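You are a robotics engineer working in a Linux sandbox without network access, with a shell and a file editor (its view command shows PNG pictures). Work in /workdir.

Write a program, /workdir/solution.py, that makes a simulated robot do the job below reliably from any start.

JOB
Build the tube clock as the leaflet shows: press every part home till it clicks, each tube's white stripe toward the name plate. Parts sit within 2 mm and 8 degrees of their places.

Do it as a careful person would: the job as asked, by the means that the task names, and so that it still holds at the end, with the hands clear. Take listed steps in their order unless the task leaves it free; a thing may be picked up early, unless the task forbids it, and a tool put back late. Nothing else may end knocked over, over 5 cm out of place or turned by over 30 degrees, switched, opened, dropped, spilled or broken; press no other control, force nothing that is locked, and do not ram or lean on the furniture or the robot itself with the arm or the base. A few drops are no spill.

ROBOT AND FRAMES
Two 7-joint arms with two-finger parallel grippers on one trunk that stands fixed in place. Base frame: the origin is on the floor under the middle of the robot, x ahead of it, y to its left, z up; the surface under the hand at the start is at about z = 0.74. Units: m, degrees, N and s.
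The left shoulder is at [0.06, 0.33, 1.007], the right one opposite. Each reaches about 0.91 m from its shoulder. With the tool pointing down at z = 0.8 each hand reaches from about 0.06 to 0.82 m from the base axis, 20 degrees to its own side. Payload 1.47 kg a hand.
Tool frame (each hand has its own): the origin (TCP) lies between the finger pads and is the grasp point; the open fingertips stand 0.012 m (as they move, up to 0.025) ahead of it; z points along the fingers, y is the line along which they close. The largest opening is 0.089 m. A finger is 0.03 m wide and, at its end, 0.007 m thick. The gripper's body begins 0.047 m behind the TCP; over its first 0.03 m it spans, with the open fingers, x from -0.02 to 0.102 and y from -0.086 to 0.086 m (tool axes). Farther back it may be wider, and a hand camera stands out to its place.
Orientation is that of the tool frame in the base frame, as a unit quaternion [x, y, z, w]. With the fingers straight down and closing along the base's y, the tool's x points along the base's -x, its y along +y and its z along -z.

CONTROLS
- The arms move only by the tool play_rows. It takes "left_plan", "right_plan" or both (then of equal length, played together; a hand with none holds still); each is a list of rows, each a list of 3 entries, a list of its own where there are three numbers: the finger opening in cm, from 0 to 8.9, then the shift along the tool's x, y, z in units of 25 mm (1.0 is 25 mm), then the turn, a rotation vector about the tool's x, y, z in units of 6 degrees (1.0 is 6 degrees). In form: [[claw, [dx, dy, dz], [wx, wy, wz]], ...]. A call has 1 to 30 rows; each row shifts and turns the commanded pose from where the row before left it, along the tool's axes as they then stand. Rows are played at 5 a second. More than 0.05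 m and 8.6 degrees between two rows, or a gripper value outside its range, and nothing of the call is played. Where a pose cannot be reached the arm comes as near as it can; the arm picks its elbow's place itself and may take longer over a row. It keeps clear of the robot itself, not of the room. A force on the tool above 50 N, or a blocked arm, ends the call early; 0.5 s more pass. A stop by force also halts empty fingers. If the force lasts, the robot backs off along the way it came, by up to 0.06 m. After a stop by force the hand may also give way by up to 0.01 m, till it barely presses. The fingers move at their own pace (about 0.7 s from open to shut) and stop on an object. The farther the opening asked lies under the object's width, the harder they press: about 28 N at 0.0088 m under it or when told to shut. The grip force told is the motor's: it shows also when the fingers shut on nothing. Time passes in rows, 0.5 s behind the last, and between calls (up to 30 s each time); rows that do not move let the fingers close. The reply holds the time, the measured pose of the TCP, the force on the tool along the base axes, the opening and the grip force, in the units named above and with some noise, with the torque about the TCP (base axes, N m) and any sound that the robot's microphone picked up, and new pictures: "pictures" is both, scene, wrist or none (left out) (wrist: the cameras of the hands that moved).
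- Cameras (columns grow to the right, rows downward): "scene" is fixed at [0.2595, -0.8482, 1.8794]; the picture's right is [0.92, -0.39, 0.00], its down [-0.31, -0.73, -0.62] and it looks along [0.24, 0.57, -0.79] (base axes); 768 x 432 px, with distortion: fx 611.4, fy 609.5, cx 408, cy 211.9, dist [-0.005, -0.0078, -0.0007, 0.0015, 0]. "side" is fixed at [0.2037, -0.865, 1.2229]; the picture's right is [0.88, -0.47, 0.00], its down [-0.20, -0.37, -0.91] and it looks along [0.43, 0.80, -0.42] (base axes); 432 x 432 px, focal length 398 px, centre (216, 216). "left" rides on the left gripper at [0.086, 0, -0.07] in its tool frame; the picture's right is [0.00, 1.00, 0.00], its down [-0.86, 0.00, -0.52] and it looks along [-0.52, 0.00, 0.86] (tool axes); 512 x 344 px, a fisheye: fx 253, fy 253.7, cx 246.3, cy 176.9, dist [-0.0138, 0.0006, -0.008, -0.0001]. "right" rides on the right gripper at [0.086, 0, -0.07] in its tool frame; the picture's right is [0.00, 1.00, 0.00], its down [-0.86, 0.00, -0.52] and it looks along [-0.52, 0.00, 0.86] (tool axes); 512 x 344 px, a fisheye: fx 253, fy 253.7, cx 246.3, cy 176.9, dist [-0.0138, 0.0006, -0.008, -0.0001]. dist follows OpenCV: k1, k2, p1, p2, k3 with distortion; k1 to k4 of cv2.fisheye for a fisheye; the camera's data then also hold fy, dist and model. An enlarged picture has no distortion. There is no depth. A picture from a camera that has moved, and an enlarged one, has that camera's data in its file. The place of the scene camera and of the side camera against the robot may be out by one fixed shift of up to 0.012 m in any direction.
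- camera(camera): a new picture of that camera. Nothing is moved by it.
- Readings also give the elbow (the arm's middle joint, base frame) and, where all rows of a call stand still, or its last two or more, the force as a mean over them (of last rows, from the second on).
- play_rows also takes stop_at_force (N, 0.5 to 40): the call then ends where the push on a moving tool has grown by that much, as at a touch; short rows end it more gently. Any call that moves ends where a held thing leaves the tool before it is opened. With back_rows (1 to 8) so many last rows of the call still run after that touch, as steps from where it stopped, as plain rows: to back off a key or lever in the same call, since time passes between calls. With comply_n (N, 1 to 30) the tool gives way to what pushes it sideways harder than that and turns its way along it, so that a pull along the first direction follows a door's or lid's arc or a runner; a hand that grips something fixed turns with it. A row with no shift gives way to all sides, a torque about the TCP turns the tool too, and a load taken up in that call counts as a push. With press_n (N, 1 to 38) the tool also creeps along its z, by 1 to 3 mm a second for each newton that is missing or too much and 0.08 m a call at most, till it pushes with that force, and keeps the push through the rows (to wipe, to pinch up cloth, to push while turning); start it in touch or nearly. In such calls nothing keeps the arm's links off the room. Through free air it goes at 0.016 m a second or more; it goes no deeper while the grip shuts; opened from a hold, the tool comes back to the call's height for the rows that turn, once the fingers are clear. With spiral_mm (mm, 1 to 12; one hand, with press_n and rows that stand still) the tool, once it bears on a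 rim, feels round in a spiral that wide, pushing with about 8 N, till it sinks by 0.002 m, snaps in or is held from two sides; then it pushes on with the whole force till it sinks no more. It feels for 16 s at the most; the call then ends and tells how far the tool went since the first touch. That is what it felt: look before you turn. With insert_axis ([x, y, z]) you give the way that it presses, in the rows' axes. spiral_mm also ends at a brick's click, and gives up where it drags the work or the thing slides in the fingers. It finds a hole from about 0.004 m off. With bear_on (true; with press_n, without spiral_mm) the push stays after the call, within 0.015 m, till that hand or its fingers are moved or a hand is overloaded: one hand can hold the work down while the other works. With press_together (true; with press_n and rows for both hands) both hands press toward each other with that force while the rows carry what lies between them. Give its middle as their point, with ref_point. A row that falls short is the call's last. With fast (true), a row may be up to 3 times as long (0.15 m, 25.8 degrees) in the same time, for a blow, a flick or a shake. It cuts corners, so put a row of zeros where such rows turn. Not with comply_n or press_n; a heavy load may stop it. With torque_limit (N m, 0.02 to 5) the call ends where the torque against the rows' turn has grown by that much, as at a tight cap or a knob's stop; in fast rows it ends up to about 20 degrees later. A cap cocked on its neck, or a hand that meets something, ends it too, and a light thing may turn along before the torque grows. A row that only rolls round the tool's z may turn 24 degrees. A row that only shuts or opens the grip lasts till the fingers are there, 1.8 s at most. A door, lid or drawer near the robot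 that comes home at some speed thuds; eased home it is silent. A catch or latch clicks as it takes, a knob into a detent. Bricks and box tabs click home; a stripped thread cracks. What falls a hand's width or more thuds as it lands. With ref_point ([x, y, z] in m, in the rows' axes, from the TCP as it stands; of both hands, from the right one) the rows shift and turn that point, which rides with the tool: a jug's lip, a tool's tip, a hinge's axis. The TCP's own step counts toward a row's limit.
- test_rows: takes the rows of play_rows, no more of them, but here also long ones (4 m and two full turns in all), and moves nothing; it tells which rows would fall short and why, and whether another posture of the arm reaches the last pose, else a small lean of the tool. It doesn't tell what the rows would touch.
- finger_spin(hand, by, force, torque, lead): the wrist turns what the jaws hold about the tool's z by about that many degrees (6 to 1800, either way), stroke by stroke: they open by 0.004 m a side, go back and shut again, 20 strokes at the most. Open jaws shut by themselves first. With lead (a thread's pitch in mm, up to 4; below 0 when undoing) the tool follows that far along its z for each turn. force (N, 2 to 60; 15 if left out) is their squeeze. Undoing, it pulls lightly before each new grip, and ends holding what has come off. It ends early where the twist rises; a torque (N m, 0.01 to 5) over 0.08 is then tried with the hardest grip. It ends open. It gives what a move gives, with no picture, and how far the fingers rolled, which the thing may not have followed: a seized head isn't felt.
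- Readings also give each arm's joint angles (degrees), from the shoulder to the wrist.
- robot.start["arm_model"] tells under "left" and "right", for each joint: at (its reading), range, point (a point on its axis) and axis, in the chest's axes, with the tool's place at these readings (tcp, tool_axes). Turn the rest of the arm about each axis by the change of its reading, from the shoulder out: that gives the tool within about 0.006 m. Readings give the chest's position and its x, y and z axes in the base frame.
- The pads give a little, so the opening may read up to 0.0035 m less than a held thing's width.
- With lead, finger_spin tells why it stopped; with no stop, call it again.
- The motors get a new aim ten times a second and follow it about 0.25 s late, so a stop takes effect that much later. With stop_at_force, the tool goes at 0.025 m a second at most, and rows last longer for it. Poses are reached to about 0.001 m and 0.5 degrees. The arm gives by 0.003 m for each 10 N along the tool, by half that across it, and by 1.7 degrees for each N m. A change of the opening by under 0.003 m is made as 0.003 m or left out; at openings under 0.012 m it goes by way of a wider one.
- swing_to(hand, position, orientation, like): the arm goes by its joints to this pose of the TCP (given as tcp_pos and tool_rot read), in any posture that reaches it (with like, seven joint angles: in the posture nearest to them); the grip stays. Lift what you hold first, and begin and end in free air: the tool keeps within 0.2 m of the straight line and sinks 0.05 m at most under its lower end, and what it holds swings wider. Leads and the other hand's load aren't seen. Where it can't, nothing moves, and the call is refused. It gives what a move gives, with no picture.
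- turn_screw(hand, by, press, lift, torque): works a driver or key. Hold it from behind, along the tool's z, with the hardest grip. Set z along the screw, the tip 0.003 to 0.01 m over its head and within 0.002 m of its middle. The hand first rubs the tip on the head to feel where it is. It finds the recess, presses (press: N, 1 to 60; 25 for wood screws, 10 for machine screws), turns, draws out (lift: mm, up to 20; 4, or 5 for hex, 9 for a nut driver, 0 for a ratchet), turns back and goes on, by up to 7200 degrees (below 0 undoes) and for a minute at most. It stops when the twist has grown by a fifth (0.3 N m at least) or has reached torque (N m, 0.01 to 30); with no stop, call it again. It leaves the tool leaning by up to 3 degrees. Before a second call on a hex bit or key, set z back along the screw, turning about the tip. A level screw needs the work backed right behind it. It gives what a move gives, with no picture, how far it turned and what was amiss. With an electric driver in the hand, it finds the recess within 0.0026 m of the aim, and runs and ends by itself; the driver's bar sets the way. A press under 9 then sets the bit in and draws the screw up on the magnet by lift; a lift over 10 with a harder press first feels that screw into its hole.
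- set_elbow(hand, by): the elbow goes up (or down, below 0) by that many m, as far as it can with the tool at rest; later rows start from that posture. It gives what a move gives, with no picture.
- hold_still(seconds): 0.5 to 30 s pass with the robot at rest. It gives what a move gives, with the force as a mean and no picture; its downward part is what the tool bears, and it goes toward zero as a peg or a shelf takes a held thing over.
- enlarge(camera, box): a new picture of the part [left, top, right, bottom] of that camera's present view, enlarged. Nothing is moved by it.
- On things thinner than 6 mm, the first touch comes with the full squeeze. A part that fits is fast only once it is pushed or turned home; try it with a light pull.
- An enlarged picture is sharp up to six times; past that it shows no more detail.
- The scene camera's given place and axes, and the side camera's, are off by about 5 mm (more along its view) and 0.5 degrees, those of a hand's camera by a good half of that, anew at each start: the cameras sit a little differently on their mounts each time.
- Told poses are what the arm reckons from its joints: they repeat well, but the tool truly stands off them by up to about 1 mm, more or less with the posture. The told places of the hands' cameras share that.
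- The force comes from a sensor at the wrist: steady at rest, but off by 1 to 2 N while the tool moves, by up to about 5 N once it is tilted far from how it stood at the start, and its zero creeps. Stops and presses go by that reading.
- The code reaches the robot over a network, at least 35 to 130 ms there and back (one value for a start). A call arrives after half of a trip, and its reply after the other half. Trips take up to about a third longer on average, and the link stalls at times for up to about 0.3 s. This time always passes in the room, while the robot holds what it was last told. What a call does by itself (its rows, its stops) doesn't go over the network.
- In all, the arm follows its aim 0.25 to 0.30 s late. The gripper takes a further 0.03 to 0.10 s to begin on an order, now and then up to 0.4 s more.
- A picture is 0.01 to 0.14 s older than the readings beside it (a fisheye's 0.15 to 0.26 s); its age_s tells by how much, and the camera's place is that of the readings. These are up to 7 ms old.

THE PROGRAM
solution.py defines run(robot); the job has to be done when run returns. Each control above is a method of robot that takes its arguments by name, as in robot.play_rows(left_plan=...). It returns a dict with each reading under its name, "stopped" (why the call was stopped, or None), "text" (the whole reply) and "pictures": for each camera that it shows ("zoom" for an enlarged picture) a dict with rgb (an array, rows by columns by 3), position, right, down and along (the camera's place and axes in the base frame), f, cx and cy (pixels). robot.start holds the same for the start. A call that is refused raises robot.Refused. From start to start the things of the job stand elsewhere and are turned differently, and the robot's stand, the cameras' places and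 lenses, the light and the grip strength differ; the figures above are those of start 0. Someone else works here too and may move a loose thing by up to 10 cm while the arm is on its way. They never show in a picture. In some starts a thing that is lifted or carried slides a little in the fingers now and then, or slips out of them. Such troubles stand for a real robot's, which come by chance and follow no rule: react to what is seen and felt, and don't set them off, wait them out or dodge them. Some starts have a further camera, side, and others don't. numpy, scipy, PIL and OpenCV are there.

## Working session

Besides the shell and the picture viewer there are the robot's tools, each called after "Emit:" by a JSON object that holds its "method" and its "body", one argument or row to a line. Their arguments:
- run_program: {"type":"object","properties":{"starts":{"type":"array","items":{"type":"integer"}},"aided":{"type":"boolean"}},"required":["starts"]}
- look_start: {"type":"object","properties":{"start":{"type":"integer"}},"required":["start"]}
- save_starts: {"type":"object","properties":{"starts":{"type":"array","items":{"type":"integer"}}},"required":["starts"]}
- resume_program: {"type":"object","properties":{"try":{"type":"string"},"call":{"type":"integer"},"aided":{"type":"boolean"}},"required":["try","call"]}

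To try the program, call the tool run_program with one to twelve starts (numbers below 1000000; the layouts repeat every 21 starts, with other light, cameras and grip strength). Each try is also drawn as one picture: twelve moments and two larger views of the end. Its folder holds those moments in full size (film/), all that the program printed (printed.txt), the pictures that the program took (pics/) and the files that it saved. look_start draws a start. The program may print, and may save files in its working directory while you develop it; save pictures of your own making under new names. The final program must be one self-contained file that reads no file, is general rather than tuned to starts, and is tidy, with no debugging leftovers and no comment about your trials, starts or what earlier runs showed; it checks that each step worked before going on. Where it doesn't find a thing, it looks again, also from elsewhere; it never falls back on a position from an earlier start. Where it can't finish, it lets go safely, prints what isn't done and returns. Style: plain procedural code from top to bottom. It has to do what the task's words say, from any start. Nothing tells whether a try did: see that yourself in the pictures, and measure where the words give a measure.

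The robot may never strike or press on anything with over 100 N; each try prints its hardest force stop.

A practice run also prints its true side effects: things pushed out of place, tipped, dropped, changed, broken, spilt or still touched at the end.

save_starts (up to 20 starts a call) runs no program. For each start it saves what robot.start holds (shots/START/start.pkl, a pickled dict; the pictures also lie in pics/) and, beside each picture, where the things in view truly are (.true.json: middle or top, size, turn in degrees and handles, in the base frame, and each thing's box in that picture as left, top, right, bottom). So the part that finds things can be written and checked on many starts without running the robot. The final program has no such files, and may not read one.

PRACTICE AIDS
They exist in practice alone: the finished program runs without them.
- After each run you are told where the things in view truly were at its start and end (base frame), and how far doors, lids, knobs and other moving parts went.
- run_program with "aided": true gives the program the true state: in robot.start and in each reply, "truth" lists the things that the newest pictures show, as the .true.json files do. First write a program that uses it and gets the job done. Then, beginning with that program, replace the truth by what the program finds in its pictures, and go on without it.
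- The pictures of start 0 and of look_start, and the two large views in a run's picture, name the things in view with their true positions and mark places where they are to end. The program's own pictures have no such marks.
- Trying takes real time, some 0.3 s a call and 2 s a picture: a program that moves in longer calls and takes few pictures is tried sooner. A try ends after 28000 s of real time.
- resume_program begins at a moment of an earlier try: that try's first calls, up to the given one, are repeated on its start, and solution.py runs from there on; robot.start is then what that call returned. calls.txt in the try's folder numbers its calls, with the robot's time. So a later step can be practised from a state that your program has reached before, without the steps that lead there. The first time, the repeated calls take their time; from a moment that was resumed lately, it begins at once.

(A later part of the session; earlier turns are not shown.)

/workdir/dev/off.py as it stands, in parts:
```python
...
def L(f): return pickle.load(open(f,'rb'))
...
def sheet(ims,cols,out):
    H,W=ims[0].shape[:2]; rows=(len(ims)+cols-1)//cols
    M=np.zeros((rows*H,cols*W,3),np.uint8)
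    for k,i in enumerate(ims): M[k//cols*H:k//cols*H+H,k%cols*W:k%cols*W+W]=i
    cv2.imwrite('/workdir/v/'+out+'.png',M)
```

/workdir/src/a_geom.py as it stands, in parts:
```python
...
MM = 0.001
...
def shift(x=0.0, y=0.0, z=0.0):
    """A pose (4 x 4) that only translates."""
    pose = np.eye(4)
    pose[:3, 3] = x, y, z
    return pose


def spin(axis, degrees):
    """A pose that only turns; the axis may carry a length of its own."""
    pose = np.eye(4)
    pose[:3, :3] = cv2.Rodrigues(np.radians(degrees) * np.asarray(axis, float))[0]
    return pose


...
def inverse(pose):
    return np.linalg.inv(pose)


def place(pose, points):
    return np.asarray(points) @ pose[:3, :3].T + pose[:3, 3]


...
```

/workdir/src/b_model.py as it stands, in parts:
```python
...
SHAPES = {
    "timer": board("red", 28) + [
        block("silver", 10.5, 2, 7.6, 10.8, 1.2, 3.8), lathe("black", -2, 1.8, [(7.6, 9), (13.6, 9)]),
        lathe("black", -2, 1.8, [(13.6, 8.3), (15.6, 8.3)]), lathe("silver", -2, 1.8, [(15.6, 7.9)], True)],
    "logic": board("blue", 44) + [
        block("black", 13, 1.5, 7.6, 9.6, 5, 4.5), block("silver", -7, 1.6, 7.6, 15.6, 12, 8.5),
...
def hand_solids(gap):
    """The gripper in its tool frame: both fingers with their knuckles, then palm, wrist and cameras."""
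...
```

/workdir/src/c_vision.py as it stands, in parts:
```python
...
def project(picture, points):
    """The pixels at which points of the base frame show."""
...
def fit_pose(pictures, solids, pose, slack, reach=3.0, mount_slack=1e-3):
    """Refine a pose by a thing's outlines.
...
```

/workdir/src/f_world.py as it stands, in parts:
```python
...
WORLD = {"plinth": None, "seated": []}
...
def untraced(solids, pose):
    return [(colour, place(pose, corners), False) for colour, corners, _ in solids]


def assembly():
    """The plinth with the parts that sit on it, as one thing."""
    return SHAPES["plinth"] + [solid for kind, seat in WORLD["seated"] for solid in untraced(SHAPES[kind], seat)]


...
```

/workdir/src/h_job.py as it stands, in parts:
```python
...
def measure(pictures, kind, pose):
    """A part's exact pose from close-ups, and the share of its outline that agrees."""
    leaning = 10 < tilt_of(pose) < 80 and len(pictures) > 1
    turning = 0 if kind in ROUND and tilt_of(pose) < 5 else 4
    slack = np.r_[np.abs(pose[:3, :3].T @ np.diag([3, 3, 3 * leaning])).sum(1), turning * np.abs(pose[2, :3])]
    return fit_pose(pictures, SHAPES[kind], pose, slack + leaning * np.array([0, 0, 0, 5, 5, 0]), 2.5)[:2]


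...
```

```bash
cd /workdir; cat src/h_job.py; cat dev/log.py; cat dev/embed.py
```

```text
# ---------------------------------------------------------------- handling parts

STEPS = ([(kind, shift(x * MM, 0.027, 0.0236)) for kind, (x, _, _) in MODULES.items()]
         + [("hood", shift(0, 0.027, 0.0236))] + [("knob", shift(x * MM, 0.027, 0.03)) for x in KNOB_XS]
         + [("lamp", shift(x * MM, -0.026, 0.0245)) for x in LAMP_XS]
         + [("tube", shift(x * MM, -0.026, 0.024)) for x in TUBE_XS])
# The score of a close-up above which it shows the part.
SURE = 0.3


def measure(pictures, kind, pose):
    """A part's exact pose from close-ups, and the share of its outline that agrees."""
    leaning = 10 < tilt_of(pose) < 80 and len(pictures) > 1
    turning = 0 if kind in ROUND and tilt_of(pose) < 5 else 4
    slack = np.r_[np.abs(pose[:3, :3].T @ np.diag([3, 3, 3 * leaning])).sum(1), turning * np.abs(pose[2, :3])]
    return fit_pose(pictures, SHAPES[kind], pose, slack + leaning * np.array([0, 0, 0, 5, 5, 0]), 2.5)[:2]


def examine(robot, kind, pose):
    """Look at a part from near by, and from more sides if it has fallen or hides its stripe.

    Gives its pose, or None if it is not there, and whether all is known to seat it."""
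    solids, maps, pictures, sides = SHAPES[kind], obstacles(), [], []
    spot = middle_of(solids, pose)
    hand = min(HANDS, key=lambda hand: np.linalg.norm(spot - ARMS[hand]["points"][0]))
    outward = heading(spot - ARMS[hand]["points"][0])
    first = heading(-pose[:3, 1]) if kind == "tube" else outward
    looks = [(first + turn, 0) for turn in (0, 120, -120, 30, -30, 150, -150, 90, -90, 60, -60, 180)]
    for side, lean in looks + [(outward, 30), (outward, 50)]:
        tool = shift(*spot[:2], TABLE_Z + 0.01) @ tool_down(side, lean) @ shift(0.045, 0, -0.12)
        if lean and pictures or any(abs(wrap(side - other)) < 80 for other in sides) or not can_visit(hand, tool, maps):
            continue
        travel(robot, hand, tool)
        if ARMS[hand]["opening"] < 0.04:
            set_opening(robot, hand, 0.05)
        sides.append(side)
        pictures.append(close_up(robot, hand, corners_of(solids, pose), 0.025))
        score, pose = match([weigh_colours(picture, 2) for picture in pictures], solids, ways_to_rest(kind, spot), 0.015)
        if score < SURE:
            return None, False
        pose, _ = measure(pictures, kind, pose)
        if kind == "tube" and tilt_of(pose) < 5:
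            stripe = stripe_heading(pictures[-1], measure(pictures[-1:], kind, pose)[0])
            if stripe is not None:
                return shift(*pose[:3, 3]) @ spin(Z, stripe + 90), True
        elif tilt_of(pose) < 5 or len(pictures) > 1:
            break
    return pose if pictures else None, kind != "tube"


def find_part(robot, kind):
    """Go through the likeliest finds of a kind until one proves right."""
    finds = WORLD["finds"][kind]
    while finds:
        _, guess = finds.pop(0)
        pose, ready = examine(robot, kind, guess)
        if pose is not None:
            forget_part(kind, guess)
            forget_part(kind, pose)
            return pose, ready
        if len(finds) < 3:
            break
    raise Setback(f"no {kind} is where it was seen")


def pick(robot, move, pose):
    """Take a part and lift it."""
    hand, kind, grasp, width = (move[key] for key in ("hand", "kind", "grasp", "width"))
    arm = ARMS[hand]
    travel(robot, hand, outlook(pose @ grasp))
    set_opening(robot, hand, width + 0.012)
    picture = close_up(robot, hand, corners_of(SHAPES[kind], pose))
    score, rough = match([weigh_colours(picture, 2)], SHAPES[kind], [pose], 0.004)
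    if score < SURE:
        raise Setback(f"the {kind} has moved")
    pose, _ = measure([picture], kind, shift(*middle_of(SHAPES[kind], rough) - middle_of(SHAPES[kind], pose)) @ pose)
    goal = pose @ grasp
    move_straight(robot, hand, raised(goal, LIFT))
    move_straight(robot, hand, raised(goal, 0.04))
    move_straight(robot, hand, goal, 0.01, stop_at_force=4)
    if arm["tool"][2, 3] > goal[2, 3] + 2.5 * MM:
        raise Setback(f"the fingers met something at the {kind}")
    set_opening(robot, hand, 0)
    if abs(arm["gap"] - width + 0.5 * MM) > 3 * MM:
        raise Setback(f"the fingers did not get the {kind}")
    x, _, z = (inverse(arm["tool"]) @ goal)[:3, 3]
    arm["load"] = dict(move, held=shift(x, 0, z) @ inverse(grasp), origin=pose)
    if 10 < tilt_of(pose) < 70:
        move_straight(robot, hand, shift(*0.025 * pose[:3, 2]) @ arm["aim"], 0.005)
    move_straight(robot, hand, raised(arm["aim"], goal[2, 3] + LIFT - arm["aim"][2, 3]), 0.02)


def release(robot, hand):
    """Open the fingers a little and draw them up."""
    arm = ARMS[hand]
    arm["load"] = None
    if arm["opening"] == 0:
        set_opening(robot, hand, arm["gap"] + 0.007)
    move_straight(robot, hand, raised(arm["aim"], LIFT), 0.02)


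def set_down(robot, hand, target):
    """Put the part in the hand on the table; gives its pose there."""
    arm = ARMS[hand]
    held = arm["load"]["held"]
    goal = target @ inverse(held)
    travel(robot, hand, raised(goal, LIFT))
    move_straight(robot, hand, raised(goal, 0.015))
    move_straight(robot, hand, raised(goal, -0.003), 0.002, stop_at_force=3)
    release(robot, hand)


def locate_plinth(robot, hand, seat):
    """Measure the plinth afresh around a seat, past the part in the hand."""
    arm, plinth = ARMS[hand], WORLD["plinth"]
    picture = close_up(robot, hand, place(plinth @ seat, [[x, y, 0] for x in (-0.06, 0.06) for y in (-0.06, 0.06)]), 0)
    solids = assembly() + untraced(SHAPES[arm["load"]["kind"]], inverse(plinth) @ arm["tool"] @ arm["load"]["held"])
    plinth, share, _ = fit_pose([picture], solids, plinth, [2, 2, 0, 0, 0, 1], 3)
    if share < 0.3:
        raise Setback("the plinth is not where it was")
    WORLD["plinth"] = plinth


def wiggle(tool, centre, radius, yaw):
    """Poses that lead a held part round a small level circle while they rock it about its upright axis."""
    angles = np.arange(1, 13) * np.pi / 4
    return [shift(reach * np.cos(angle), reach * np.sin(angle)) @ turned_about(centre, yaw * np.sin(angle * 4 / 3)) @ tool
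            for angle, reach in zip(angles, radius * np.r_[0.6, np.ones(9), 0.6, 0])]


def push_in(robot, hand, home):
    """Push the held part into its seat, harder only once it sinks. Tells if it clicked, and how high it stands."""
    arm = ARMS[hand]
    held, kind = arm["load"]["held"], arm["load"]["kind"]
    down = {"insert_axis": (-arm["tool"][2, :3]).tolist()} if tilt_of(arm["tool"]) < 177 else {}

    def height():
        return (arm["tool"] @ held)[2, 3] - home[2, 3]

    for force in 8, 14, 20, 26:
        reply = stay(robot, hand, 6, press_n=force, comply_n=2, bear_on=True, **down)
        if reply.get("heard") != "snap" and height() > 2.5 * MM:
            poses = wiggle(arm["aim"], home[:3, 3], (0.5 + 0.06 * force) * MM, {"tube": 5}.get(kind, 0.6))
            reply = play(robot, hand, poses, press_n=force, bear_on=True, **down)
        clicked = reply.get("heard") == "snap"
        if clicked or force >= 14 and height() > 4 * MM:
            break
    stay(robot, hand, 8, press_n=2, comply_n=1, **down)
    return clicked, height()


def press_home(robot, hand, target):
    """Bring the part in the hand to its seat and press it in till it clicks."""
    arm = ARMS[hand]
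    held, kind, seat = arm["load"]["held"], arm["load"]["kind"], inverse(WORLD["plinth"]) @ target
    travel(robot, hand, outlook(target @ inverse(held)))
    locate_plinth(robot, hand, seat)
    home = WORLD["plinth"] @ seat
    move_straight(robot, hand, raised(home @ inverse(held), LIFT))
    move_straight(robot, hand, raised(home @ inverse(held), 0.03))
    for along in 0, 1.3 * MM, -1.3 * MM:
        goal = shift(*along * WORLD["plinth"][:3, 0]) @ home @ inverse(held)
        move_straight(robot, hand, raised(goal, 0.015 if kind == "knob" else 0.01), 0.005, stop_at_force=5)
        clicked, height = push_in(robot, hand, home)
        if clicked:
            return release(robot, hand)
        move_straight(robot, hand, raised(arm["aim"], 0.015), 0.005)
    move_straight(robot, hand, raised(arm["aim"], LIFT - 0.02))
    raise Setback(f"the {kind} did not click in")


def install(robot, kind, seat):
    """Find a part, move it on till it can be taken properly, and seat it."""
    pose, ready = find_part(robot, kind)
    for _ in range(5):
        move = plan_move(kind, pose, WORLD["plinth"] @ seat, ready)
        pick(robot, move, pose)
        if move["pressing"]:
            press_home(robot, move["hand"], move["target"])
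            return WORLD["seated"].append((kind, seat))
        set_down(robot, move["hand"], move["target"])
        pose, ready = examine(robot, kind, move["target"])
        if pose is None:
            break
    raise Setback(f"the {kind} did not come within reach")


def clear_hands(robot):
    """Put back what a hand still holds, and draw the hands up."""
    for hand, arm in ARMS.items():
        if arm["load"] and arm["gap"] > 4 * MM:
            arm["load"]["width"] = arm["gap"]
            move_straight(robot, hand, raised(arm["aim"], max(0, TABLE_Z + 0.13 - arm["aim"][2, 3])), 0.02)
            set_down(robot, hand, arm["load"]["origin"])
        elif arm["aim"][2, 3] < TABLE_Z + 0.11:
            release(robot, hand)
        arm["load"] = None


def run(robot):
    learn_arms(robot.start)
    steps = list(STEPS)
    for _ in range(12):
        try:
            clear_hands(robot)
            survey(robot, [kind for kind, _ in steps])
            while steps:
                install(robot, *steps[0])
                steps.pop(0)
            break
        except (Setback, robot.Refused) as trouble:
            print("Setback:", trouble)
    clear_hands(robot)
    for hand in HANDS:
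        park(robot, hand)
    print("Not done: " + ", ".join(kind for kind, _ in steps) if steps else "The clock is built.")


import pickle, time as _time
np.set_printoptions(precision=2,suppress=True,linewidth=200)
_S={'n':0,'t':0,'f':None,'step':''}
def LOG(*a):
    if _S['f'] is None: _S['f']=open('log.txt','w')
    print('%6.1f'%_S['t'],*a,file=_S['f'],flush=True)
def six(T): return np.r_[T[:3,3]*1000,turn_vector(T)]
def _wrap(name):
    def deco(g):
        f=globals()[name]
        globals()[name]=lambda *a,**k: g(f,*a,**k)
    return deco
@_wrap('take_readings')
def _(f,r):
    _S['t']=r.get('time',_S['t']); return f(r)
def _keep(z,tag,**kw):
    _S['n']+=1; pickle.dump(dict({k:v for k,v in z.items() if k not in('layers','cells','evidence')},**kw),open('%03d_%s.pkl'%(_S['n'],tag),'wb'))
@_wrap('close_up')
def _(f,robot,hand,*a,**k):
    import sys
    who=sys._getframe(2).f_code.co_name
    z=f(robot,hand,*a,**k); A=ARMS[hand]
    _keep(z,who[:6]+'_'+_S['step'],tool=A['tool'],gap=A['gap'],load=A['load'],plinth=WORLD['plinth'],seated=list(WORLD['seated'])); return z
@_wrap('wide_view')
def _(f,robot,hand):
    z=f(robot,hand); _keep(z,'wide'); return z
@_wrap('search')
def _(f,pics,kind,*a):
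    _S['quiet']=1; r=f(pics,kind,*a); _S['quiet']=0
    LOG(' search',kind,' '.join('%.2f(%.3f,%.3f%s)'%(s,*middle_of(SHAPES[kind],p)[:2],' t%.0f'%tilt_of(p) if tilt_of(p)>5 else '') for s,p in r)); return r
@_wrap('match')
def _(f,*a):
    r=f(*a)
    if not _S.get('quiet'): LOG('  match %.2f #%d'%(r[0],_S['n']),r[1][:3,3]*1000,'yaw %.0f tilt %.0f'%(heading(r[1][:3,0]),tilt_of(r[1])))
    return r
@_wrap('fit_pose')
def _(f,pics,solids,pose,*a):
    r=f(pics,solids,pose,*a); LOG('  fit %.2f #%d'%(r[1],_S['n']),six(inverse(pose)@r[0]),six(r[2]) if len(a)>2 else ''); return r
@_wrap('stripe_heading')
def _(f,*a):
    r=f(*a); LOG('  stripe',r); return r
@_wrap('plan_move')
def _(f,kind,pose,*a):
    t=_time.process_time(); m=f(kind,pose,*a)
    LOG(' PLAN',kind,m['hand'],'slant %.0f w%.0f'%(180-tilt_of(pose@m['grasp']),m['width']*1000),'press' if m['pressing'] else 'relay %s'%m['target'][:2,3],'grasp',six(m['grasp'])[:3],'%.1fs'%(_time.process_time()-t)); return m
@_wrap('install')
def _(f,robot,kind,seat):
    _S['step']=kind; LOG('=====',kind,seat[0,3])
    try: return f(robot,kind,seat)
    except Exception as e: LOG('!!!!!',repr(e)); raise
@_wrap('push_in')
def _(f,robot,hand,home):
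    _S['home']=home; _S['line']=''
    try: r=f(robot,hand,home)
    finally: _S['home']=None; LOG('  PUSH',_S['step'],hand[0],_S['line'])
    return r
@_wrap('play')
def _(f,robot,hand,poses,**o):
    r=f(robot,hand,poses,**o); A=ARMS[hand]
    if _S.get('home') is not None and A['load']:
        e=(inverse(WORLD['plinth'])@A['tool']@A['load']['held']-inverse(WORLD['plinth'])@_S['home'])[:3,3]*1000
        _S['line']+=' %s%s:%.1f(%.1f,%.1f)%s%s'%('w' if 'comply_n' not in o else '',o.get('press_n'),e[2],e[0],e[1],r.get('heard') or '',' STOP '+r['stopped'] if r['stopped'] else '')
    elif r['stopped'] or r.get('heard'): LOG('  stop',r['stopped'],r.get('heard'),'z %.4f gap %.4f'%(A['tool'][2,3],A['gap']),r[hand+'_ft_force'])
    return r
@_wrap('pick')
def _(f,robot,m,pose):
    f(robot,m,pose); A=ARMS[m['hand']]; LOG('  picked gap %.1f'%(A['gap']*1000),six(A['load']['held']@m['grasp'])[:3])
# usage: embed.py run_dir picture_number -> dev/state.py restoring ARMS/WORLD as at that close-up
import base64,zlib
exec(open('/workdir/dev/off.py').read())
for f in ('d_find','e_motion'): exec(open(f'/workdir/src/{f}.py').read())
d,n=sys.argv[1],int(sys.argv[2]); z=L(glob.glob(d+'/%03d_*'%n)[0])
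learn_arms(L('shots/%s/start.pkl'%d.split('start')[1]))
hand=z['load']['hand']; A=ARMS[hand]; A['fix']=inverse(z['tool']@A['mount'])@z['mount']; A['load']=z['load']; A['opening']=0.0; A['aim']=z['tool']
for h,a in ARMS.items(): a['lens']=dict(a['lens'],rgb=np.zeros((344,512,1),np.uint8)); a['parked']=h!=hand
blob=base64.b64encode(zlib.compress(pickle.dumps((ARMS,dict(plinth=z['plinth'],seated=z['seated'])))))
open('dev/state.py','w').write('\n\nimport base64,zlib,pickle\n_a,_w=pickle.loads(zlib.decompress(base64.b64decode(%r)))\nARMS.update(_a); WORLD.update(_w); HAND=%r\n'%(blob,hand))
```

Emit:
{"method": "resume_program", "body": {
  "try": "runs/017_start6",
  "call": 120
}}

```text
start 6: the program ran to its end; ended at 267 s after 79 calls; force stops 0; side effects: clock logic is still touched; picture: runs/018_start6/film.png
truly, at the start (base frame, m): clock plinth middle [0.547, 0.084, 0.76], turned -81.0 degrees; logic module middle [0.714, 0.057, 0.748], turned 57.0 degrees; timer module middle [0.41, 0.168, 0.748], turned -139.0 degrees; power module middle [0.632, 0.551, 0.75], turned 4.0 degrees; buzzer module middle [0.519, 0.315, 0.749], turned -142.0 degrees; smoked hood middle [0.517, -0.201, 0.753], turned -152.0 degrees; brass knob middle [0.708, -0.005, 0.748], turned 97.0 degrees; brass knob middle [0.807, -0.226, 0.748], turned -85.0 degrees; dot lamp middle [0.41, 0.285, 0.762], turned -70.0 degrees; dot lamp middle [0.679, 0.137, 0.762], turned -170.0 degrees; glow tube middle [0.805, 0.329, 0.771], turned -59.0 degrees; glow tube middle [0.629, 0.481, 0.771], turned 1.0 degrees; glow tube middle [0.756, 0.225, 0.771], turned 104.0 degrees; glow tube middle [0.485, -0.095, 0.771], turned -92.0 degrees; glow tube middle [0.763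, -0.199, 0.771], turned 44.0 degrees; glow tube middle [0.682, -0.075, 0.771], turned 76.0 degrees
truly, at the end (base frame, m): clock plinth middle [0.547, 0.084, 0.76], turned -81.0 degrees; logic module middle [0.566, 0.14, 0.782], turned -81.0 degrees; timer module middle [0.571, 0.098, 0.772], turned -80.0 degrees; power module middle [0.632, 0.551, 0.75], turned 4.0 degrees; buzzer module middle [0.519, 0.315, 0.749], turned -142.0 degrees; smoked hood middle [0.517, -0.201, 0.753], turned -152.0 degrees; brass knob middle [0.708, -0.005, 0.748], turned 97.0 degrees; brass knob middle [0.807, -0.226, 0.748], turned -85.0 degrees; dot lamp middle [0.41, 0.285, 0.762], turned -70.0 degrees; dot lamp middle [0.679, 0.137, 0.762], turned -170.0 degrees; glow tube middle [0.805, 0.329, 0.771], turned -59.0 degrees; glow tube middle [0.629, 0.481, 0.771], turned 1.0 degrees; glow tube middle [0.756, 0.225, 0.771], turned 104.0 degrees; glow tube middle [0.485, -0.095, 0.771], turned -92.0 degrees; glow tube middle [0.763, -0.199, 0.771], turned 44.0 degrees; glow tube middle [0.682, -0.075, 0.771], turned 76.0 degrees
```

```bash
cd /workdir; cat runs/018_start6/log.txt; ls runs/018_start6 runs/018_start6/pics; cat dev/v.py
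```

```text
 181.4   fit 1.00 #1 [ 0.15 -0.04  0.   -0.    0.    0.01] 
 188.8   stop stopped in row 4 (left hand): the force on the tool changed by as much as was asked; the commanded pose now lies on the row's line, as far along as the tool got None z 0.8053 gap 0.0168 [0.2, -0.1, 0.3]
 190.2 T -3 0 [-3.14  0.47  9.12] [-2.13 -0.19  8.02] [0.13 0.18 0.3 ] [-1.76 -0.45  6.62] [ 0.41 -1.89  2.9 ] [-152.83   -6.54  -20.  ]
 192.8   stop stopped in row 1 (left hand): the force on the tool changed by as much as was asked; the commanded pose now lies on the row's line, as far along as the tool got None z 0.8053 gap 0.0168 [0.7, 0.3, 0.7]
 194.2 T -2 0 [-3.1   0.06  7.92] [-3.08  0.51  8.01] [-0.19  0.74  0.7 ] [-1.47 -0.52  5.68] [-1.36 -2.22  4.9 ] [-47.86  17.58  10.  ]
 197.8   stop stopped in row 6 (left hand): the force on the tool changed by as much as was asked; the commanded pose now lies on the row's line, as far along as the tool got None z 0.8037 gap 0.0168 [-0.1, 0.2, 0.7]
 199.2 T -1.5 0 [-2.4   0.99  8.07] [-2.32  1.72  6.4 ] [-0.21 -0.07  0.7 ] [-2.17  2.1   6.42] [-0.83 -0.78  4.  ] [-132.43  -70.45  -30.  ]
 202.4   stop stopped in row 4 (left hand): the force on the tool changed by as much as was asked; the commanded pose now lies on the row's line, as far along as the tool got None z 0.8037 gap 0.0168 [0.6, -0.2, 1.2]
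 203.8 T -1 0 [-1.68 -0.58  7.4 ] [-1.59 -0.34  6.39] [0.29 0.56 1.2 ] [-1.44 -0.31  6.1 ] [-0.75 -0.9   4.2 ] [-47.22 -43.24  10.  ]
 207.1   stop stopped in row 5 (left hand): the force on the tool changed by as much as was asked; the commanded pose now lies on the row's line, as far along as the tool got None z 0.8039 gap 0.0168 [-0.2, 0.3, 1.2]
 208.4 T -0.5 0 [-0.77 -0.27  7.39] [-0.53 -0.35  6.6 ] [-0.33 -0.15  1.2 ] [-0.41 -0.26  6.5 ] [-0.93 -0.77  3.4 ] [ -48.12 -113.95  -30.  ]
 211.8   stop stopped in row 5 (left hand): the force on the tool changed by as much as was asked; the commanded pose now lies on the row's line, as far along as the tool got None z 0.8037 gap 0.0168 [0.1, 0.4, 1.2]
 213.2 T 0 0 [-0.39 -0.43  7.79] [-0.58 -0.4   6.39] [-0.38  0.16  1.2 ] [-0.33 -0.02  6.31] [-1.13 -0.74  4.7 ] [-151.55 -128.19  -40.  ]
 216.8   stop stopped in row 7 (left hand): the force on the tool changed by as much as was asked; the commanded pose now lies on the row's line, as far along as the tool got None z 0.8039 gap 0.0168 [0.2, 0.0, 0.8]
 218.2 T 0.5 0 [ 0.77 -0.37  7.56] [ 0.65 -0.11  6.57] [0.03 0.2  0.8 ] [0.96 0.31 6.5 ] [-0.73 -0.8   3.7 ] [-43.5  -84.31 -10.  ]
 221.4   stop stopped in row 4 (left hand): the force on the tool changed by as much as was asked; the commanded pose now lies on the row's line, as far along as the tool got None z 0.8038 gap 0.0168 [0.1, 0.2, 0.9]
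 222.8 T 1 0 [ 0.64 -0.2   6.57] [0.94 0.21 6.5 ] [-0.18  0.13  0.9 ] [1.26 0.01 6.4 ] [-1.03 -0.75  4.4 ] [-51.84 -72.89 -10.  ]
 226.2   stop stopped in row 5 (left hand): the force on the tool changed by as much as was asked; the commanded pose now lies on the row's line, as far along as the tool got None z 0.8039 gap 0.0168 [0.1, -0.3, 0.7]
 227.5 T 1.5 0 [ 0.95 -0.57  7.36] [ 0.76 -0.18  6.57] [0.31 0.05 0.7 ] [ 0.93 -0.06  6.48] [-0.34 -0.86  4.2 ] [-101.89   -4.36  -30.  ]
 231.0   stop stopped in row 6 (left hand): the force on the tool changed by as much as was asked; the commanded pose now lies on the row's line, as far along as the tool got None z 0.8038 gap 0.0168 [-0.5, 0.5, 1.2]
 232.4 T 2 0 [2.23 0.1  7.37] [1.65 0.21 6.5 ] [-0.57 -0.42  1.2 ] [2.16 0.32 6.41] [-1.03 -0.75  4.8 ] [   2.82 -111.77  -10.  ]
 235.8   stop stopped in row 5 (left hand): the force on the tool changed by as much as was asked; the commanded pose now lies on the row's line, as far along as the tool got None z 0.8038 gap 0.0168 [0.3, 0.4, 1.0]
 237.1 T 3 0 [ 2.96 -0.51  7.1 ] [ 3.33 -0.66  6.51] [-0.35  0.36  1.  ] [ 3.27 -0.    6.42] [-1.14 -0.83  4.3 ] [ -59.54 -122.29  -20.  ]
 240.6   stop stopped in row 5 (left hand): the force on the tool changed by as much as was asked; the commanded pose now lies on the row's line, as far along as the tool got None z 0.8037 gap 0.0168 [0.3, 0.0, 0.7]
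 241.9 T 0 -2 [-0.34 -2.73  6.91] [ 0.01 -2.48  6.41] [0.05 0.3  0.7 ] [ 0.31 -1.72  6.33] [-0.15  0.33  3.9 ] [-70.06 -59.92 -10.  ]
 244.9   stop stopped in row 3 (left hand): the force on the tool changed by as much as was asked; the commanded pose now lies on the row's line, as far along as the tool got None z 0.8037 gap 0.0168 [0.1, 0.2, 0.6]
 246.2 T 0 -1.3 [-0.59 -2.45  6.37] [-0.49 -2.47  6.37] [-0.18  0.13  0.6 ] [-0.12 -1.66  6.4 ] [0.37 1.06 3.4 ] [ -89.19 -117.67   20.  ]
 248.7   stop stopped in row 1 (left hand): the force on the tool changed by as much as was asked; the commanded pose now lies on the row's line, as far along as the tool got None z 0.8050 gap 0.0168 [1.4, 0.2, 0.8]
 250.1 T 0 -0.7 [-0.31 -1.33  7.37] [-0.71 -0.3   7.66] [0.02 1.41 0.8 ] [-0.51 -0.94  6.38] [-0.72  1.23  4.3 ] [  2.18 -50.94  30.  ]
 253.2   stop stopped in row 4 (left hand): the force on the tool changed by as much as was asked; the commanded pose now lies on the row's line, as far along as the tool got None z 0.8038 gap 0.0168 [-0.1, 0.6, 1.4]
 254.6 T 0 0.7 [-0.18  0.18  7.67] [-0.09  0.06  6.47] [-0.61 -0.01  1.4 ] [0.23 0.56 6.38] [-1.23 -0.72  4.4 ] [ -64.16 -151.93  -20.  ]
 258.2   stop stopped in row 6 (left hand): the force on the tool changed by as much as was asked; the commanded pose now lies on the row's line, as far along as the tool got None z 0.8038 gap 0.0168 [0.3, 0.0, 1.1]
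 259.6 T 0 1.3 [-0.34  1.36  7.27] [-0.45  1.28  6.47] [0.05 0.3  1.1 ] [-0.18  1.84  6.38] [-0.34 -0.86  4.7 ] [ 25.02 -34.26 -10.  ]
 263.1   stop stopped in row 6 (left hand): the force on the tool changed by as much as was asked; the commanded pose now lies on the row's line, as far along as the tool got None z 0.8038 gap 0.0168 [0.5, -0.2, 1.1]
 264.5 T 0 2 [-0.35  1.52  8.12] [-0.08  1.28  6.52] [0.27 0.46 1.1 ] [0.05 1.46 6.42] [-0.53 -0.83  5.1 ] [-148.85   83.92   10.  ]
runs/018_start6:
001_locate_x.pkl
002_snap_x.pkl
003_snap_x.pkl
004_snap_x.pkl
calls.txt
film
film.png
log.txt
pics
printed.txt
solution.py

runs/018_start6/pics:
144_zoom.json
144_zoom.png
146_zoom.json
146_zoom.png
148_zoom.json
148_zoom.png
153_zoom.json
153_zoom.png
230_zoom.json
230_zoom.png
exec(open('/workdir/dev/off.py').read())
cols=int(sys.argv[1]); S=int(sys.argv[2]); ims=[]
for g in sys.argv[3:]:
  for f in sorted(glob.glob(g)):
    z=L(f)
    im=z['rgb'].astype(float); im=np.clip((im/np.percentile(im,99))**0.7*255,0,255).astype(np.uint8)
    im=cv2.resize(im[...,::-1],(S,S),interpolation=cv2.INTER_CUBIC); cv2.putText(im,f[5:-4],(3,14),0,0.5,(0,255,255),1); ims.append(im)
sheet(ims,cols,'a')
```

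```bash
cd /workdir; cat dev/off.py; python3 dev/v.py 2 640 'runs/018_start6/00*.pkl'
```

```text
import glob,pickle,sys,time
for f in ('a_geom','b_model','c_vision'): exec(open(f'/workdir/src/{f}.py').read())
np.set_printoptions(precision=2,suppress=True,linewidth=160)
def L(f): return pickle.load(open(f,'rb'))
KIND={'clock plinth':'plinth','logic module':'logic','timer module':'timer','power module':'power','buzzer module':'buzzer','smoked hood':'hood','brass knob':'knob','dot lamp':'lamp','glow tube':'tube'}
def tpose(t): return shift(t['centre'][0],t['centre'][1],TABLE_Z)@spin(Z,t['yaw'])
def prep(z,mount=np.eye(4)):
    z=dict(z,pose=camera_pose(z)@mount); z['mount']=z['pose']
    z['layers']=cv2.split(cv2.GaussianBlur(z['rgb'].astype(np.float32),(0,0),0.8))
    z['free']=np.ones(z['rgb'].shape[:2],np.uint8)
    return z
def show(z,solids,pose,half=None,size=400,text='',found=True):
    c=project(z,place(pose,np.concatenate([s[1] for s in solids])))
    m=(c.min(0)+c.max(0))/2; half=half or (c.max(0)-c.min(0)).max()*0.6+5
    k=size/2/half
    A=np.array([[k,0,size/2-k*m[0]],[0,k,size/2-k*m[1]]])
    im=cv2.warpAffine(z['rgb'],A,(size,size),flags=cv2.INTER_CUBIC)
    im=np.clip(im*(200/np.percentile(im,97)),0,255).astype(np.uint8)[...,::-1].copy()
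    for i,(_,V,tr) in enumerate(solids):
        P,n=outline(z,V,pose); uv=project(z,place(pose,P))
        lab=draw_solids(z,solids,pose,z['free'].shape)
        for u in uv[sample(lab,uv-1.5*n,0)==i+1]@A[:,:2].T+A[:,2]: cv2.circle(im,tuple(np.round(u*16).astype(int)),16,(0,255,0) if tr else (255,0,255),-1,cv2.LINE_AA,4)
    cv2.putText(im,text,(3,14),0,0.45,(0,255,255),1)
    return im
def sheet(ims,cols,out):
    H,W=ims[0].shape[:2]; rows=(len(ims)+cols-1)//cols
    M=np.zeros((rows*H,cols*W,3),np.uint8)
    for k,i in enumerate(ims): M[k//cols*H:k//cols*H+H,k%cols*W:k%cols*W+W]=i
    cv2.imwrite('/workdir/v/'+out+'.png',M)
```

View /workdir/v/a.png

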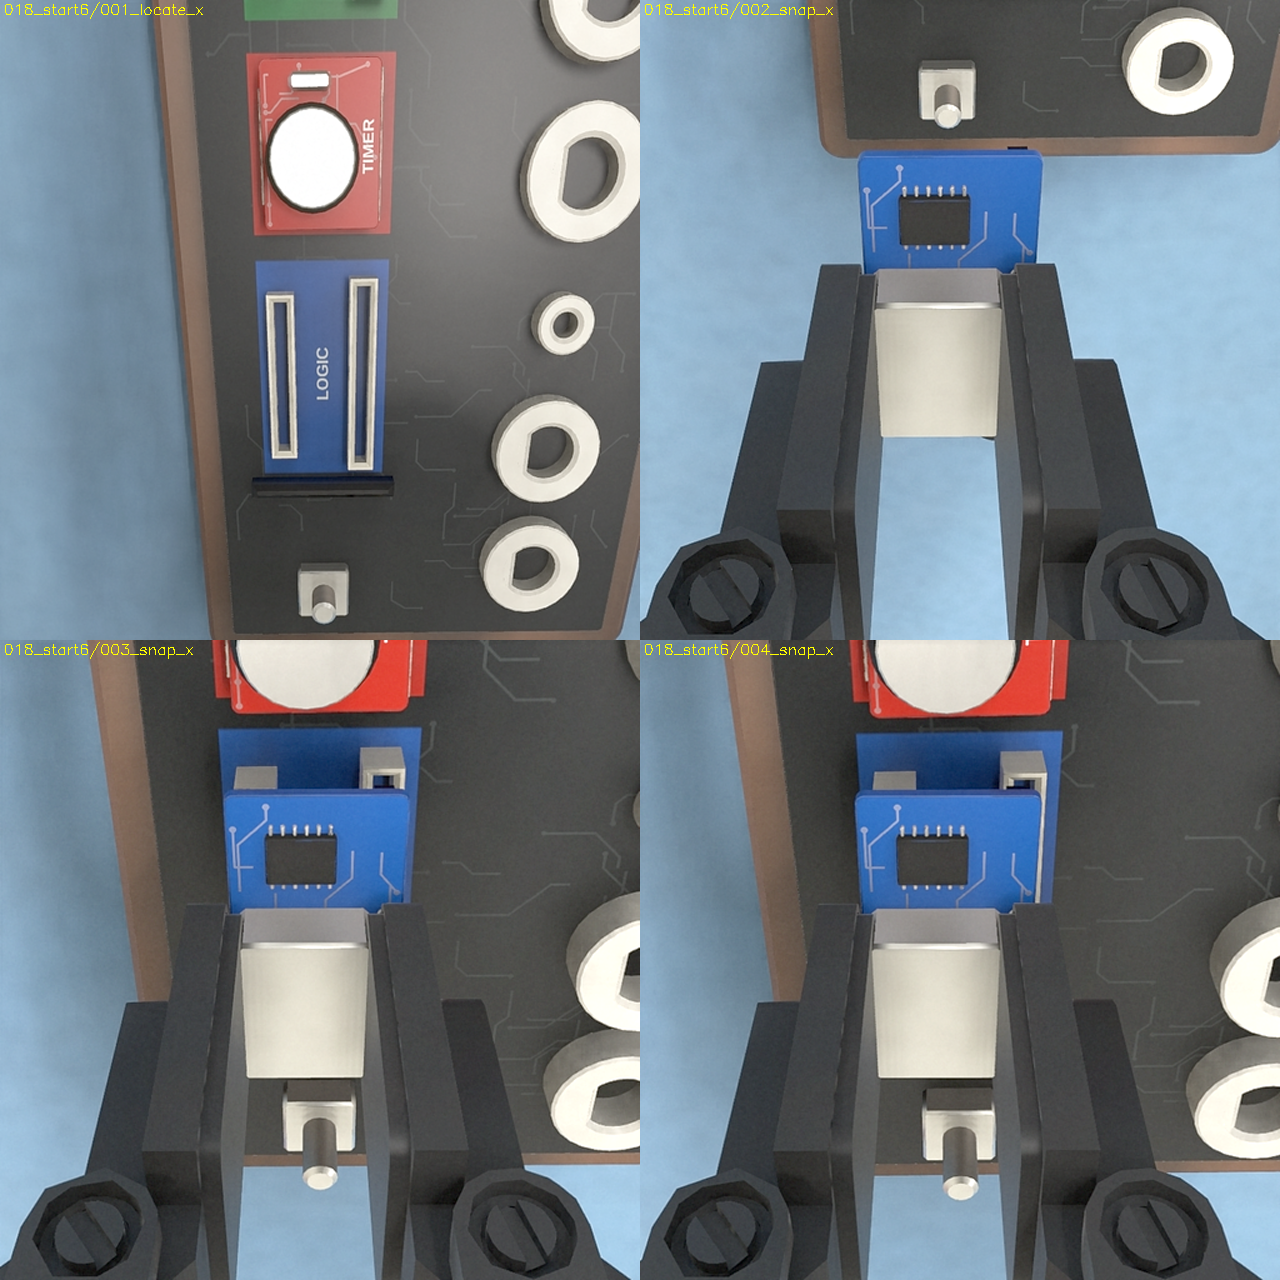

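```bash
cd /workdir; cat > dev/o1.py <<'E'
exec(open('/workdir/dev/off.py').read())
for f in ('d_find','e_motion','f_world'): exec(open(f'/workdir/src/{f}.py').read())
ims=[]
for f in sys.argv[1:]:
    z=L(f); z['layers']=cv2.split(cv2.GaussianBlur(z['rgb'].astype(np.float32),(0,0),0.8))
    WORLD.update(plinth=z['plinth'],seated=z['seated']); k=z['load']['kind']; P=z['tool']@z['load']['held']
    print(f,'held',z['load']['held'][:3,3]*1000,'grasp',z['load']['grasp'][:3,3]*1000)
    p,s,_=fit_pose([z],SHAPES[k],P,[3,1,1,0,0,0.5],3); print(' in hand',s,(inverse(P)@p)[:3,3]*1000)
    so=assembly()+untraced(SHAPES[k],inverse(z['plinth'])@P)
    q,s,_=fit_pose([z],so,z['plinth'],[2,2,0,0,0,1],3); print(' plinth',s,(inverse(z['plinth'])@q)[:3,3]*1000)
    im=z['rgb'].astype(float); im=np.clip((im/np.percentile(im,99))**0.7*255,0,255).astype(np.uint8)[...,::-1].copy(); im=cv2.resize(im,None,fx=1.5,fy=1.5,interpolation=cv2.INTER_CUBIC)
    for solids,pose,col in ((SHAPES['plinth'],z['plinth'],(0,255,0)),(SHAPES[k],P,(0,0,255)),(hand_solids(z['gap'])[:6],z['tool'],(0,255,255))):
        for _,V,tr in solids:
            h=cv2.convexHull(((project(z,place(pose,V))+0.5)*1.5-0.5).astype(np.float32)); cv2.polylines(im,[np.round(h*16).astype(np.int32)],True,col,1,cv2.LINE_AA,4)
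    ims.append(im)
sheet(ims,2,'a')
E
python3 dev/o1.py runs/018_start6/002* runs/018_start6/003*; grep -n "logic" -A14 runs/017_start6/log.txt | sed -n 1,70p | cut -c1-260
```

```text
runs/018_start6/002_snap_x.pkl held [ 6.77  1.6  33.7 ] grasp [-7.    1.6  33.99]
 in hand 0.8048780487804879 [3.17 0.6  0.16]
 plinth 1.0 [ 0.02 -0.01  0.  ]
runs/018_start6/003_snap_x.pkl held [ 6.77  1.6  33.7 ] grasp [-7.    1.6  33.99]
 in hand 0.7692307692307693 [ 2.57 -0.28 -0.04]
 plinth 0.851063829787234 [-0.52  0.37  0.  ]
11:  91.4  search logic 0.64(0.719,0.057) -0.35(0.418,0.171) -0.68(0.494,-0.098) -0.73(0.628,0.485) -0.78(0.517,0.319) -0.96(0.810,-0.229)
12-  91.4  search buzzer -0.17(0.524,0.314) -0.62(0.717,0.001) -0.68(0.820,-0.226) -0.73(0.810,0.333) -0.77(0.762,0.229) -0.85(0.635,0.564)
13-  91.4  search tube 0.87(0.686,-0.074) 0.86(0.768,-0.196) 0.84(0.632,0.482) 0.83(0.760,0.226) 0.75(0.488,-0.092) 0.75(0.809,0.328) -0.52(0.709,0.054) -0.62(0.409,0.158) -0.78(0.514,0.322) -0.82(0.803,-0.216) -0.84(0.707,-0.003)
14-  91.4  search lamp -0.07(0.682,0.138) -0.15(0.416,0.293) -0.22(0.415,0.309 t90) -0.88(0.767,0.224 t90) -0.97(0.410,0.176 t90) -0.98(0.495,-0.091 t90) -1.04(0.679,-0.073 t90)
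15-  91.4  search hood 1.17(0.523,-0.198) 1.16(0.521,-0.201) -0.49(0.457,0.283) -0.81(0.635,0.537) -0.85(0.791,0.291) -0.86(0.646,0.014)
16-  91.4 ===== timer -0.01
17- 111.7   match 1.23 #17 [410.17 168.   740.  ] yaw -138 tilt 0
18- 111.7   fit 0.99 #17 [ 0.43 -0.01  0.   -0.   -0.   -2.  ] 
19- 111.7  PLAN timer left slant 0 w18 press grasp [-2.   1.8 34. ] 0.2s
20- 119.8   match 1.40 #18 [409.84 166.12 740.  ] yaw -139 tilt 0
21- 119.8   fit 0.99 #18 [-0.26 -0.31  0.    0.    0.    0.07] 
22- 126.9   picked gap 17.6 [-0.13  0.   -0.1 ]
23- 131.9   fit 1.00 #19 [-0.08  0.17  0.   -0.    0.    0.05] 
24- 147.6   PUSH timer l  8:5.5(0.5,-0.3) w8:5.2(-0.1,-0.4) 14:4.8(-0.4,-0.2) w14:-0.7(-0.4,-0.1)snap 2:-0.6(-0.5,-0.1)
25: 150.5 ===== logic -0.054
26- 159.4   match 1.19 #20 [713.5   54.83 740.  ] yaw 59 tilt 0
27- 159.4   fit 0.94 #20 [-0.01  0.37 -0.    0.   -0.   -2.27] 
28: 159.4  PLAN logic left slant 0 w17 press grasp [-7.    1.6  33.99] 0.1s
29- 166.0   match 1.46 #21 [713.18  55.01 740.  ] yaw 55 tilt 0
30- 166.0   fit 0.81 #21 [ 0.56 -0.19  0.    0.   -0.   -0.22] 
31- 173.1   picked gap 16.8 [-0.23  0.   -0.29]
32- 180.3   fit 1.00 #22 [-0.22 -0.19 -0.    0.   -0.   -0.  ] 
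33: 195.7   PUSH logic l  8:6.1(0.6,0.8) w8:6.1(1.0,0.4) 14:6.0(1.0,0.5) w14:5.9(1.2,0.6) 2:6.5(-1.9,-0.2)
34: 209.9   PUSH logic l  8:6.4(2.0,0.6) w8:6.3(2.6,0.7) 14:6.3(2.6,0.8) w14:6.1(3.2,0.6) 2:6.3(0.7,-1.6)
35: 224.2   PUSH logic l  8:6.1(-0.2,1.0) w8:6.3(0.6,0.7) 14:6.3(0.7,1.0) w14:6.1(0.9,0.6) 2:5.9(-0.9,-0.5)
36: 226.5 !!!!! Setback('the logic did not click in')
37- 237.5   stop stopped in row 10 (left hand): the force on the tool changed by as much as was asked; the commanded pose now lies on the row's line, as far along as the tool got None z 0.7735 gap 0.0168 [0.7, 0.0, 0.7]
38- 273.1  search plinth 0.80(0.547,0.085) 0.79(0.548,0.086)
39- 273.1  search power 0.35(0.635,0.553) -0.48(0.659,-0.277) -0.51(0.813,-0.226) -0.53(0.516,0.321) -0.54(0.714,-0.003) -0.99(0.717,0.059)
40- 273.1  search knob 0.62(0.710,-0.004) 0.49(0.808,-0.226) 0.17(0.628,0.554) -0.25(0.519,0.318) -0.68(0.676,0.399) -1.25(0.760,0.231) -1.36(0.728,0.072)
41: 273.1  search logic 0.71(0.715,0.057) -0.59(0.808,0.330) -0.63(0.491,-0.093) -0.75(0.628,0.484) -0.78(0.513,0.319) -0.99(0.703,-0.003)
42- 273.1  search buzzer -0.16(0.520,0.317) -0.58(0.715,-0.001) -0.66(0.816,-0.226) -0.74(0.806,0.333) -0.81(0.758,0.229) -0.87(0.633,0.564)
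43- 273.1  search tube 0.96(0.764,-0.198) 0.92(0.756,0.226) 0.86(0.630,0.482) 0.84(0.684,-0.076) 0.83(0.486,-0.094) 0.80(0.806,0.330) -0.59(0.718,0.062 t88) -0.77(0.522,0.307) -0.82(0.802,-0.217) -0.84(0.622,0.542 t88) -0.86(0.707,-0.013)
44- 273.1  search lamp 0.05(0.680,0.138) -0.26(0.412,0.303 t90) -0.87(0.769,-0.195 t90) -0.92(0.626,0.478 t90) -0.92(0.763,0.224 t90) -0.99(0.494,-0.091 t90) -1.11(0.679,-0.072 t90)
45- 273.1  search hood 1.25(0.519,-0.201) 1.17(0.514,-0.203) -0.45(0.456,0.283) -0.81(0.632,0.542) -0.84(0.787,0.274) -0.87(0.661,0.028)
46: 273.1 ===== logic -0.054
47- 297.2   match 1.19 #31 [714.5   54.83 740.  ] yaw 58 tilt 0
48- 297.2   fit 0.98 #31 [-0.18  0.8  -0.    0.   -0.   -2.04] 
49: 297.2  PLAN logic left slant 0 w17 press grasp [-7.    1.6  33.99] 0.1s
50- 304.6   match 1.44 #32 [713.72  55.1  740.  ] yaw 56 tilt 0
51- 304.6   fit 0.87 #32 [ 0.41 -0.21  0.    0.   -0.   -0.24] 
52- 311.8   picked gap 17.2 [0.41 0.   0.31]
53- 318.9   fit 1.00 #33 [ 0.14  0.37 -0.    0.   -0.   -0.01] 
54: 334.6   PUSH logic l  8:6.5(0.9,0.8) w8:6.4(0.9,0.7) 14:6.4(0.9,0.7) w14:6.3(1.1,0.5) 2:6.3(-1.7,-0.3)
55: 348.8   PUSH logic l  8:6.5(1.9,0.4) w8:6.5(1.9,0.5) 14:6.5(1.9,0.4) w14:6.3(2.3,0.2) 2:6.3(0.4,-1.9)
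56: 365.0   PUSH logic l  8:5.6(-1.1,-0.5) w8:5.4(-1.4,-0.6) 14:5.1(-1.4,-0.6) w14:3.4(-1.9,-0.4) 20:-0.0(-1.7,-0.6)snap 2:-0.0(-1.6,-0.7)
57- 367.7 ===== buzzer 0.066
58- 374.5   match 1.30 #34 [518.33 314.   740.  ] yaw -143 tilt 0
59- 374.5   fit 0.85 #34 [-0.75  0.54 -0.   -0.   -0.    0.27] 
60- 374.5  PLAN buzzer left slant 0 w16 press grasp [ 0.    2.   33.93] 0.1s
61- 383.2   match 1.12 #35 [519.26 313.63 740.  ] yaw -145 tilt 0
62- 383.2   fit 0.98 #35 [ 0.28  0.66 -0.    0.   -0.    0.21] 
63- 389.0 !!!!! Setback('the fingers did not get the buzzer')
64- 424.5  search plinth 0.83(0.547,0.085) 0.83(0.548,0.086)
65- 424.5  search knob 0.64(0.710,-0.004) 0.49(0.808,-0.226) 0.03(0.628,0.554) -0.36(0.482,0.277) -0.69(0.676,0.407) -1.05(0.464,-0.116) -1.25(0.760,0.231)
66- 424.5  search power 0.30(0.633,0.553) -0.46(0.475,0.276) -0.50(0.813,-0.226) -0.54(0.715,-0.002) -0.66(0.659,-0.275) -0.68(0.684,0.256)
67- 424.5  search buzzer -0.18(0.482,0.277) -0.60(0.715,-0.001) -0.68(0.815,-0.226) -0.73(0.632,0.482) -0.80(0.758,0.224) -0.91(0.645,0.561)
68- 424.5  search tube 0.97(0.765,-0.198) 0.96(0.756,0.226) 0.87(0.486,-0.094) 0.82(0.684,-0.076) 0.81(0.630,0.482) 0.79(0.806,0.328) -0.57(0.464,0.274 t88) -0.61(0.824,-0.094) -0.82(0.802,-0.218) -0.84(0.622,0.542 t88) -0.86(0.707,-0.013)
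69- 424.5  search lamp 0.00(0.680,0.137) -0.13(0.412,0.287) -0.22(0.412,0.303 t90) -0.85(0.769,-0.205 t90) -0.88(0.763,0.224 t90) -0.96(0.494,-0.091 t90) -1.10(0.677,-0.072 t90)
70- 424.5  search hood 1.19(0.518,-0.201) 1.19(0.517,-0.205) -0.24(0.610,-0.143) -0.70(0.687,0.257) -0.78(0.638,0.547) -0.84(0.784,0.277)
```

View /workdir/v/a.png

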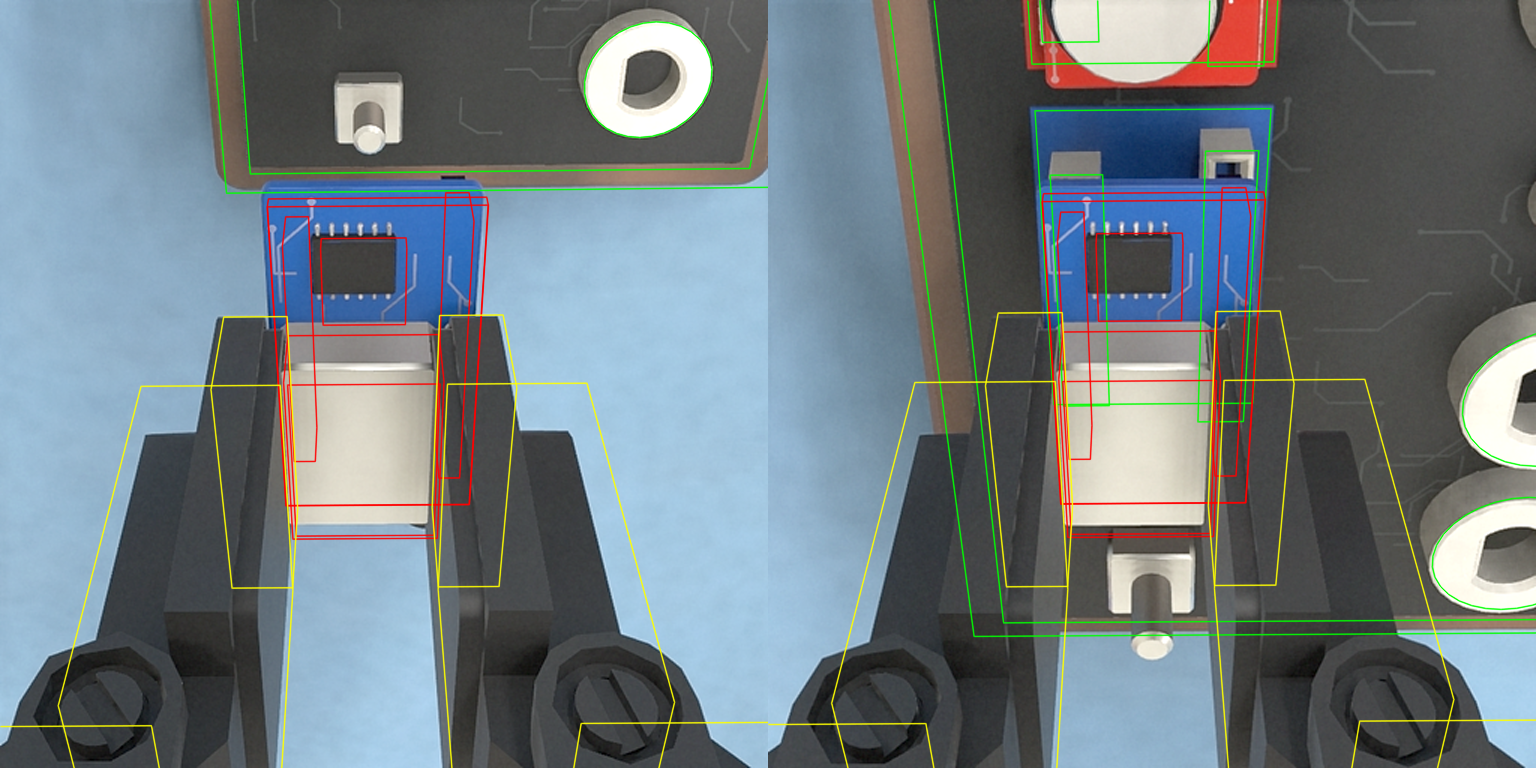

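```bash
cd /workdir; cat > dev/o2.py <<'E'
exec(open('/workdir/dev/off.py').read())
for f in ('d_find','e_motion','f_world','g_plan','h_job'): exec(open(f'/workdir/src/{f}.py').read())
ims=[]
for f,x,y,yaw in (('runs/017_start6/021*',713.18,55.01,55),('runs/017_start6/032*',713.72,55.1,56)):
    z=L(glob.glob(f)[0]); z['layers']=cv2.split(cv2.GaussianBlur(z['rgb'].astype(np.float32),(0,0),0.8))
    P=shift(x*MM,y*MM,0.74)@spin(Z,yaw); P,s=measure([z],'logic',P); print(P[:3,3]*1000,s,(inverse(z['tool'])@P)[:3,3]*1000)
    im=z['rgb'].astype(float); im=np.clip((im/np.percentile(im,99))**0.7*255,0,255).astype(np.uint8)[...,::-1].copy(); im=cv2.resize(im,None,fx=1.5,fy=1.5,interpolation=cv2.INTER_CUBIC)
    for _,V,tr in SHAPES['logic']:
            h=cv2.convexHull(((project(z,place(P,V))+0.5)*1.5-0.5).astype(np.float32)); cv2.polylines(im,[np.round(h*16).astype(np.int32)],True,(0,0,255),1,cv2.LINE_AA,4)
    ims.append(im)
sheet(ims,2,'a')
E
python3 dev/o2.py; sed -n 100,125p runs/017_start6/calls.txt | cut -c1-330
```

```text
[713.65  55.38 740.  ] 0.8207547169811321 [ 47.49   2.71 124.14]
[714.12  55.33 740.  ] 0.8867924528301887 [ 47.37   1.65 123.92]
100 155.6 s swing_to
101 156.9 s play_rows
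102 158.3 s play_rows
103 159.4 s hold_still
104 159.4 s enlarge
105 161.0 s play_rows
106 162.5 s swing_to
107 163.7 s play_rows
108 164.9 s play_rows
109 166.0 s hold_still
110 166.0 s enlarge
111 167.1 s play_rows
112 168.1 s play_rows
113 170.2 s play_rows
114 171.4 s play_rows
115 173.1 s play_rows
116 174.7 s play_rows
117 178.3 s swing_to
118 179.2 s play_rows
119 180.3 s hold_still
120 180.4 s enlarge
121 181.4 s play_rows
122 182.4 s play_rows
123 184.0 s play_rows
124 185.8 s play_rows
125 188.7 s play_rows
```

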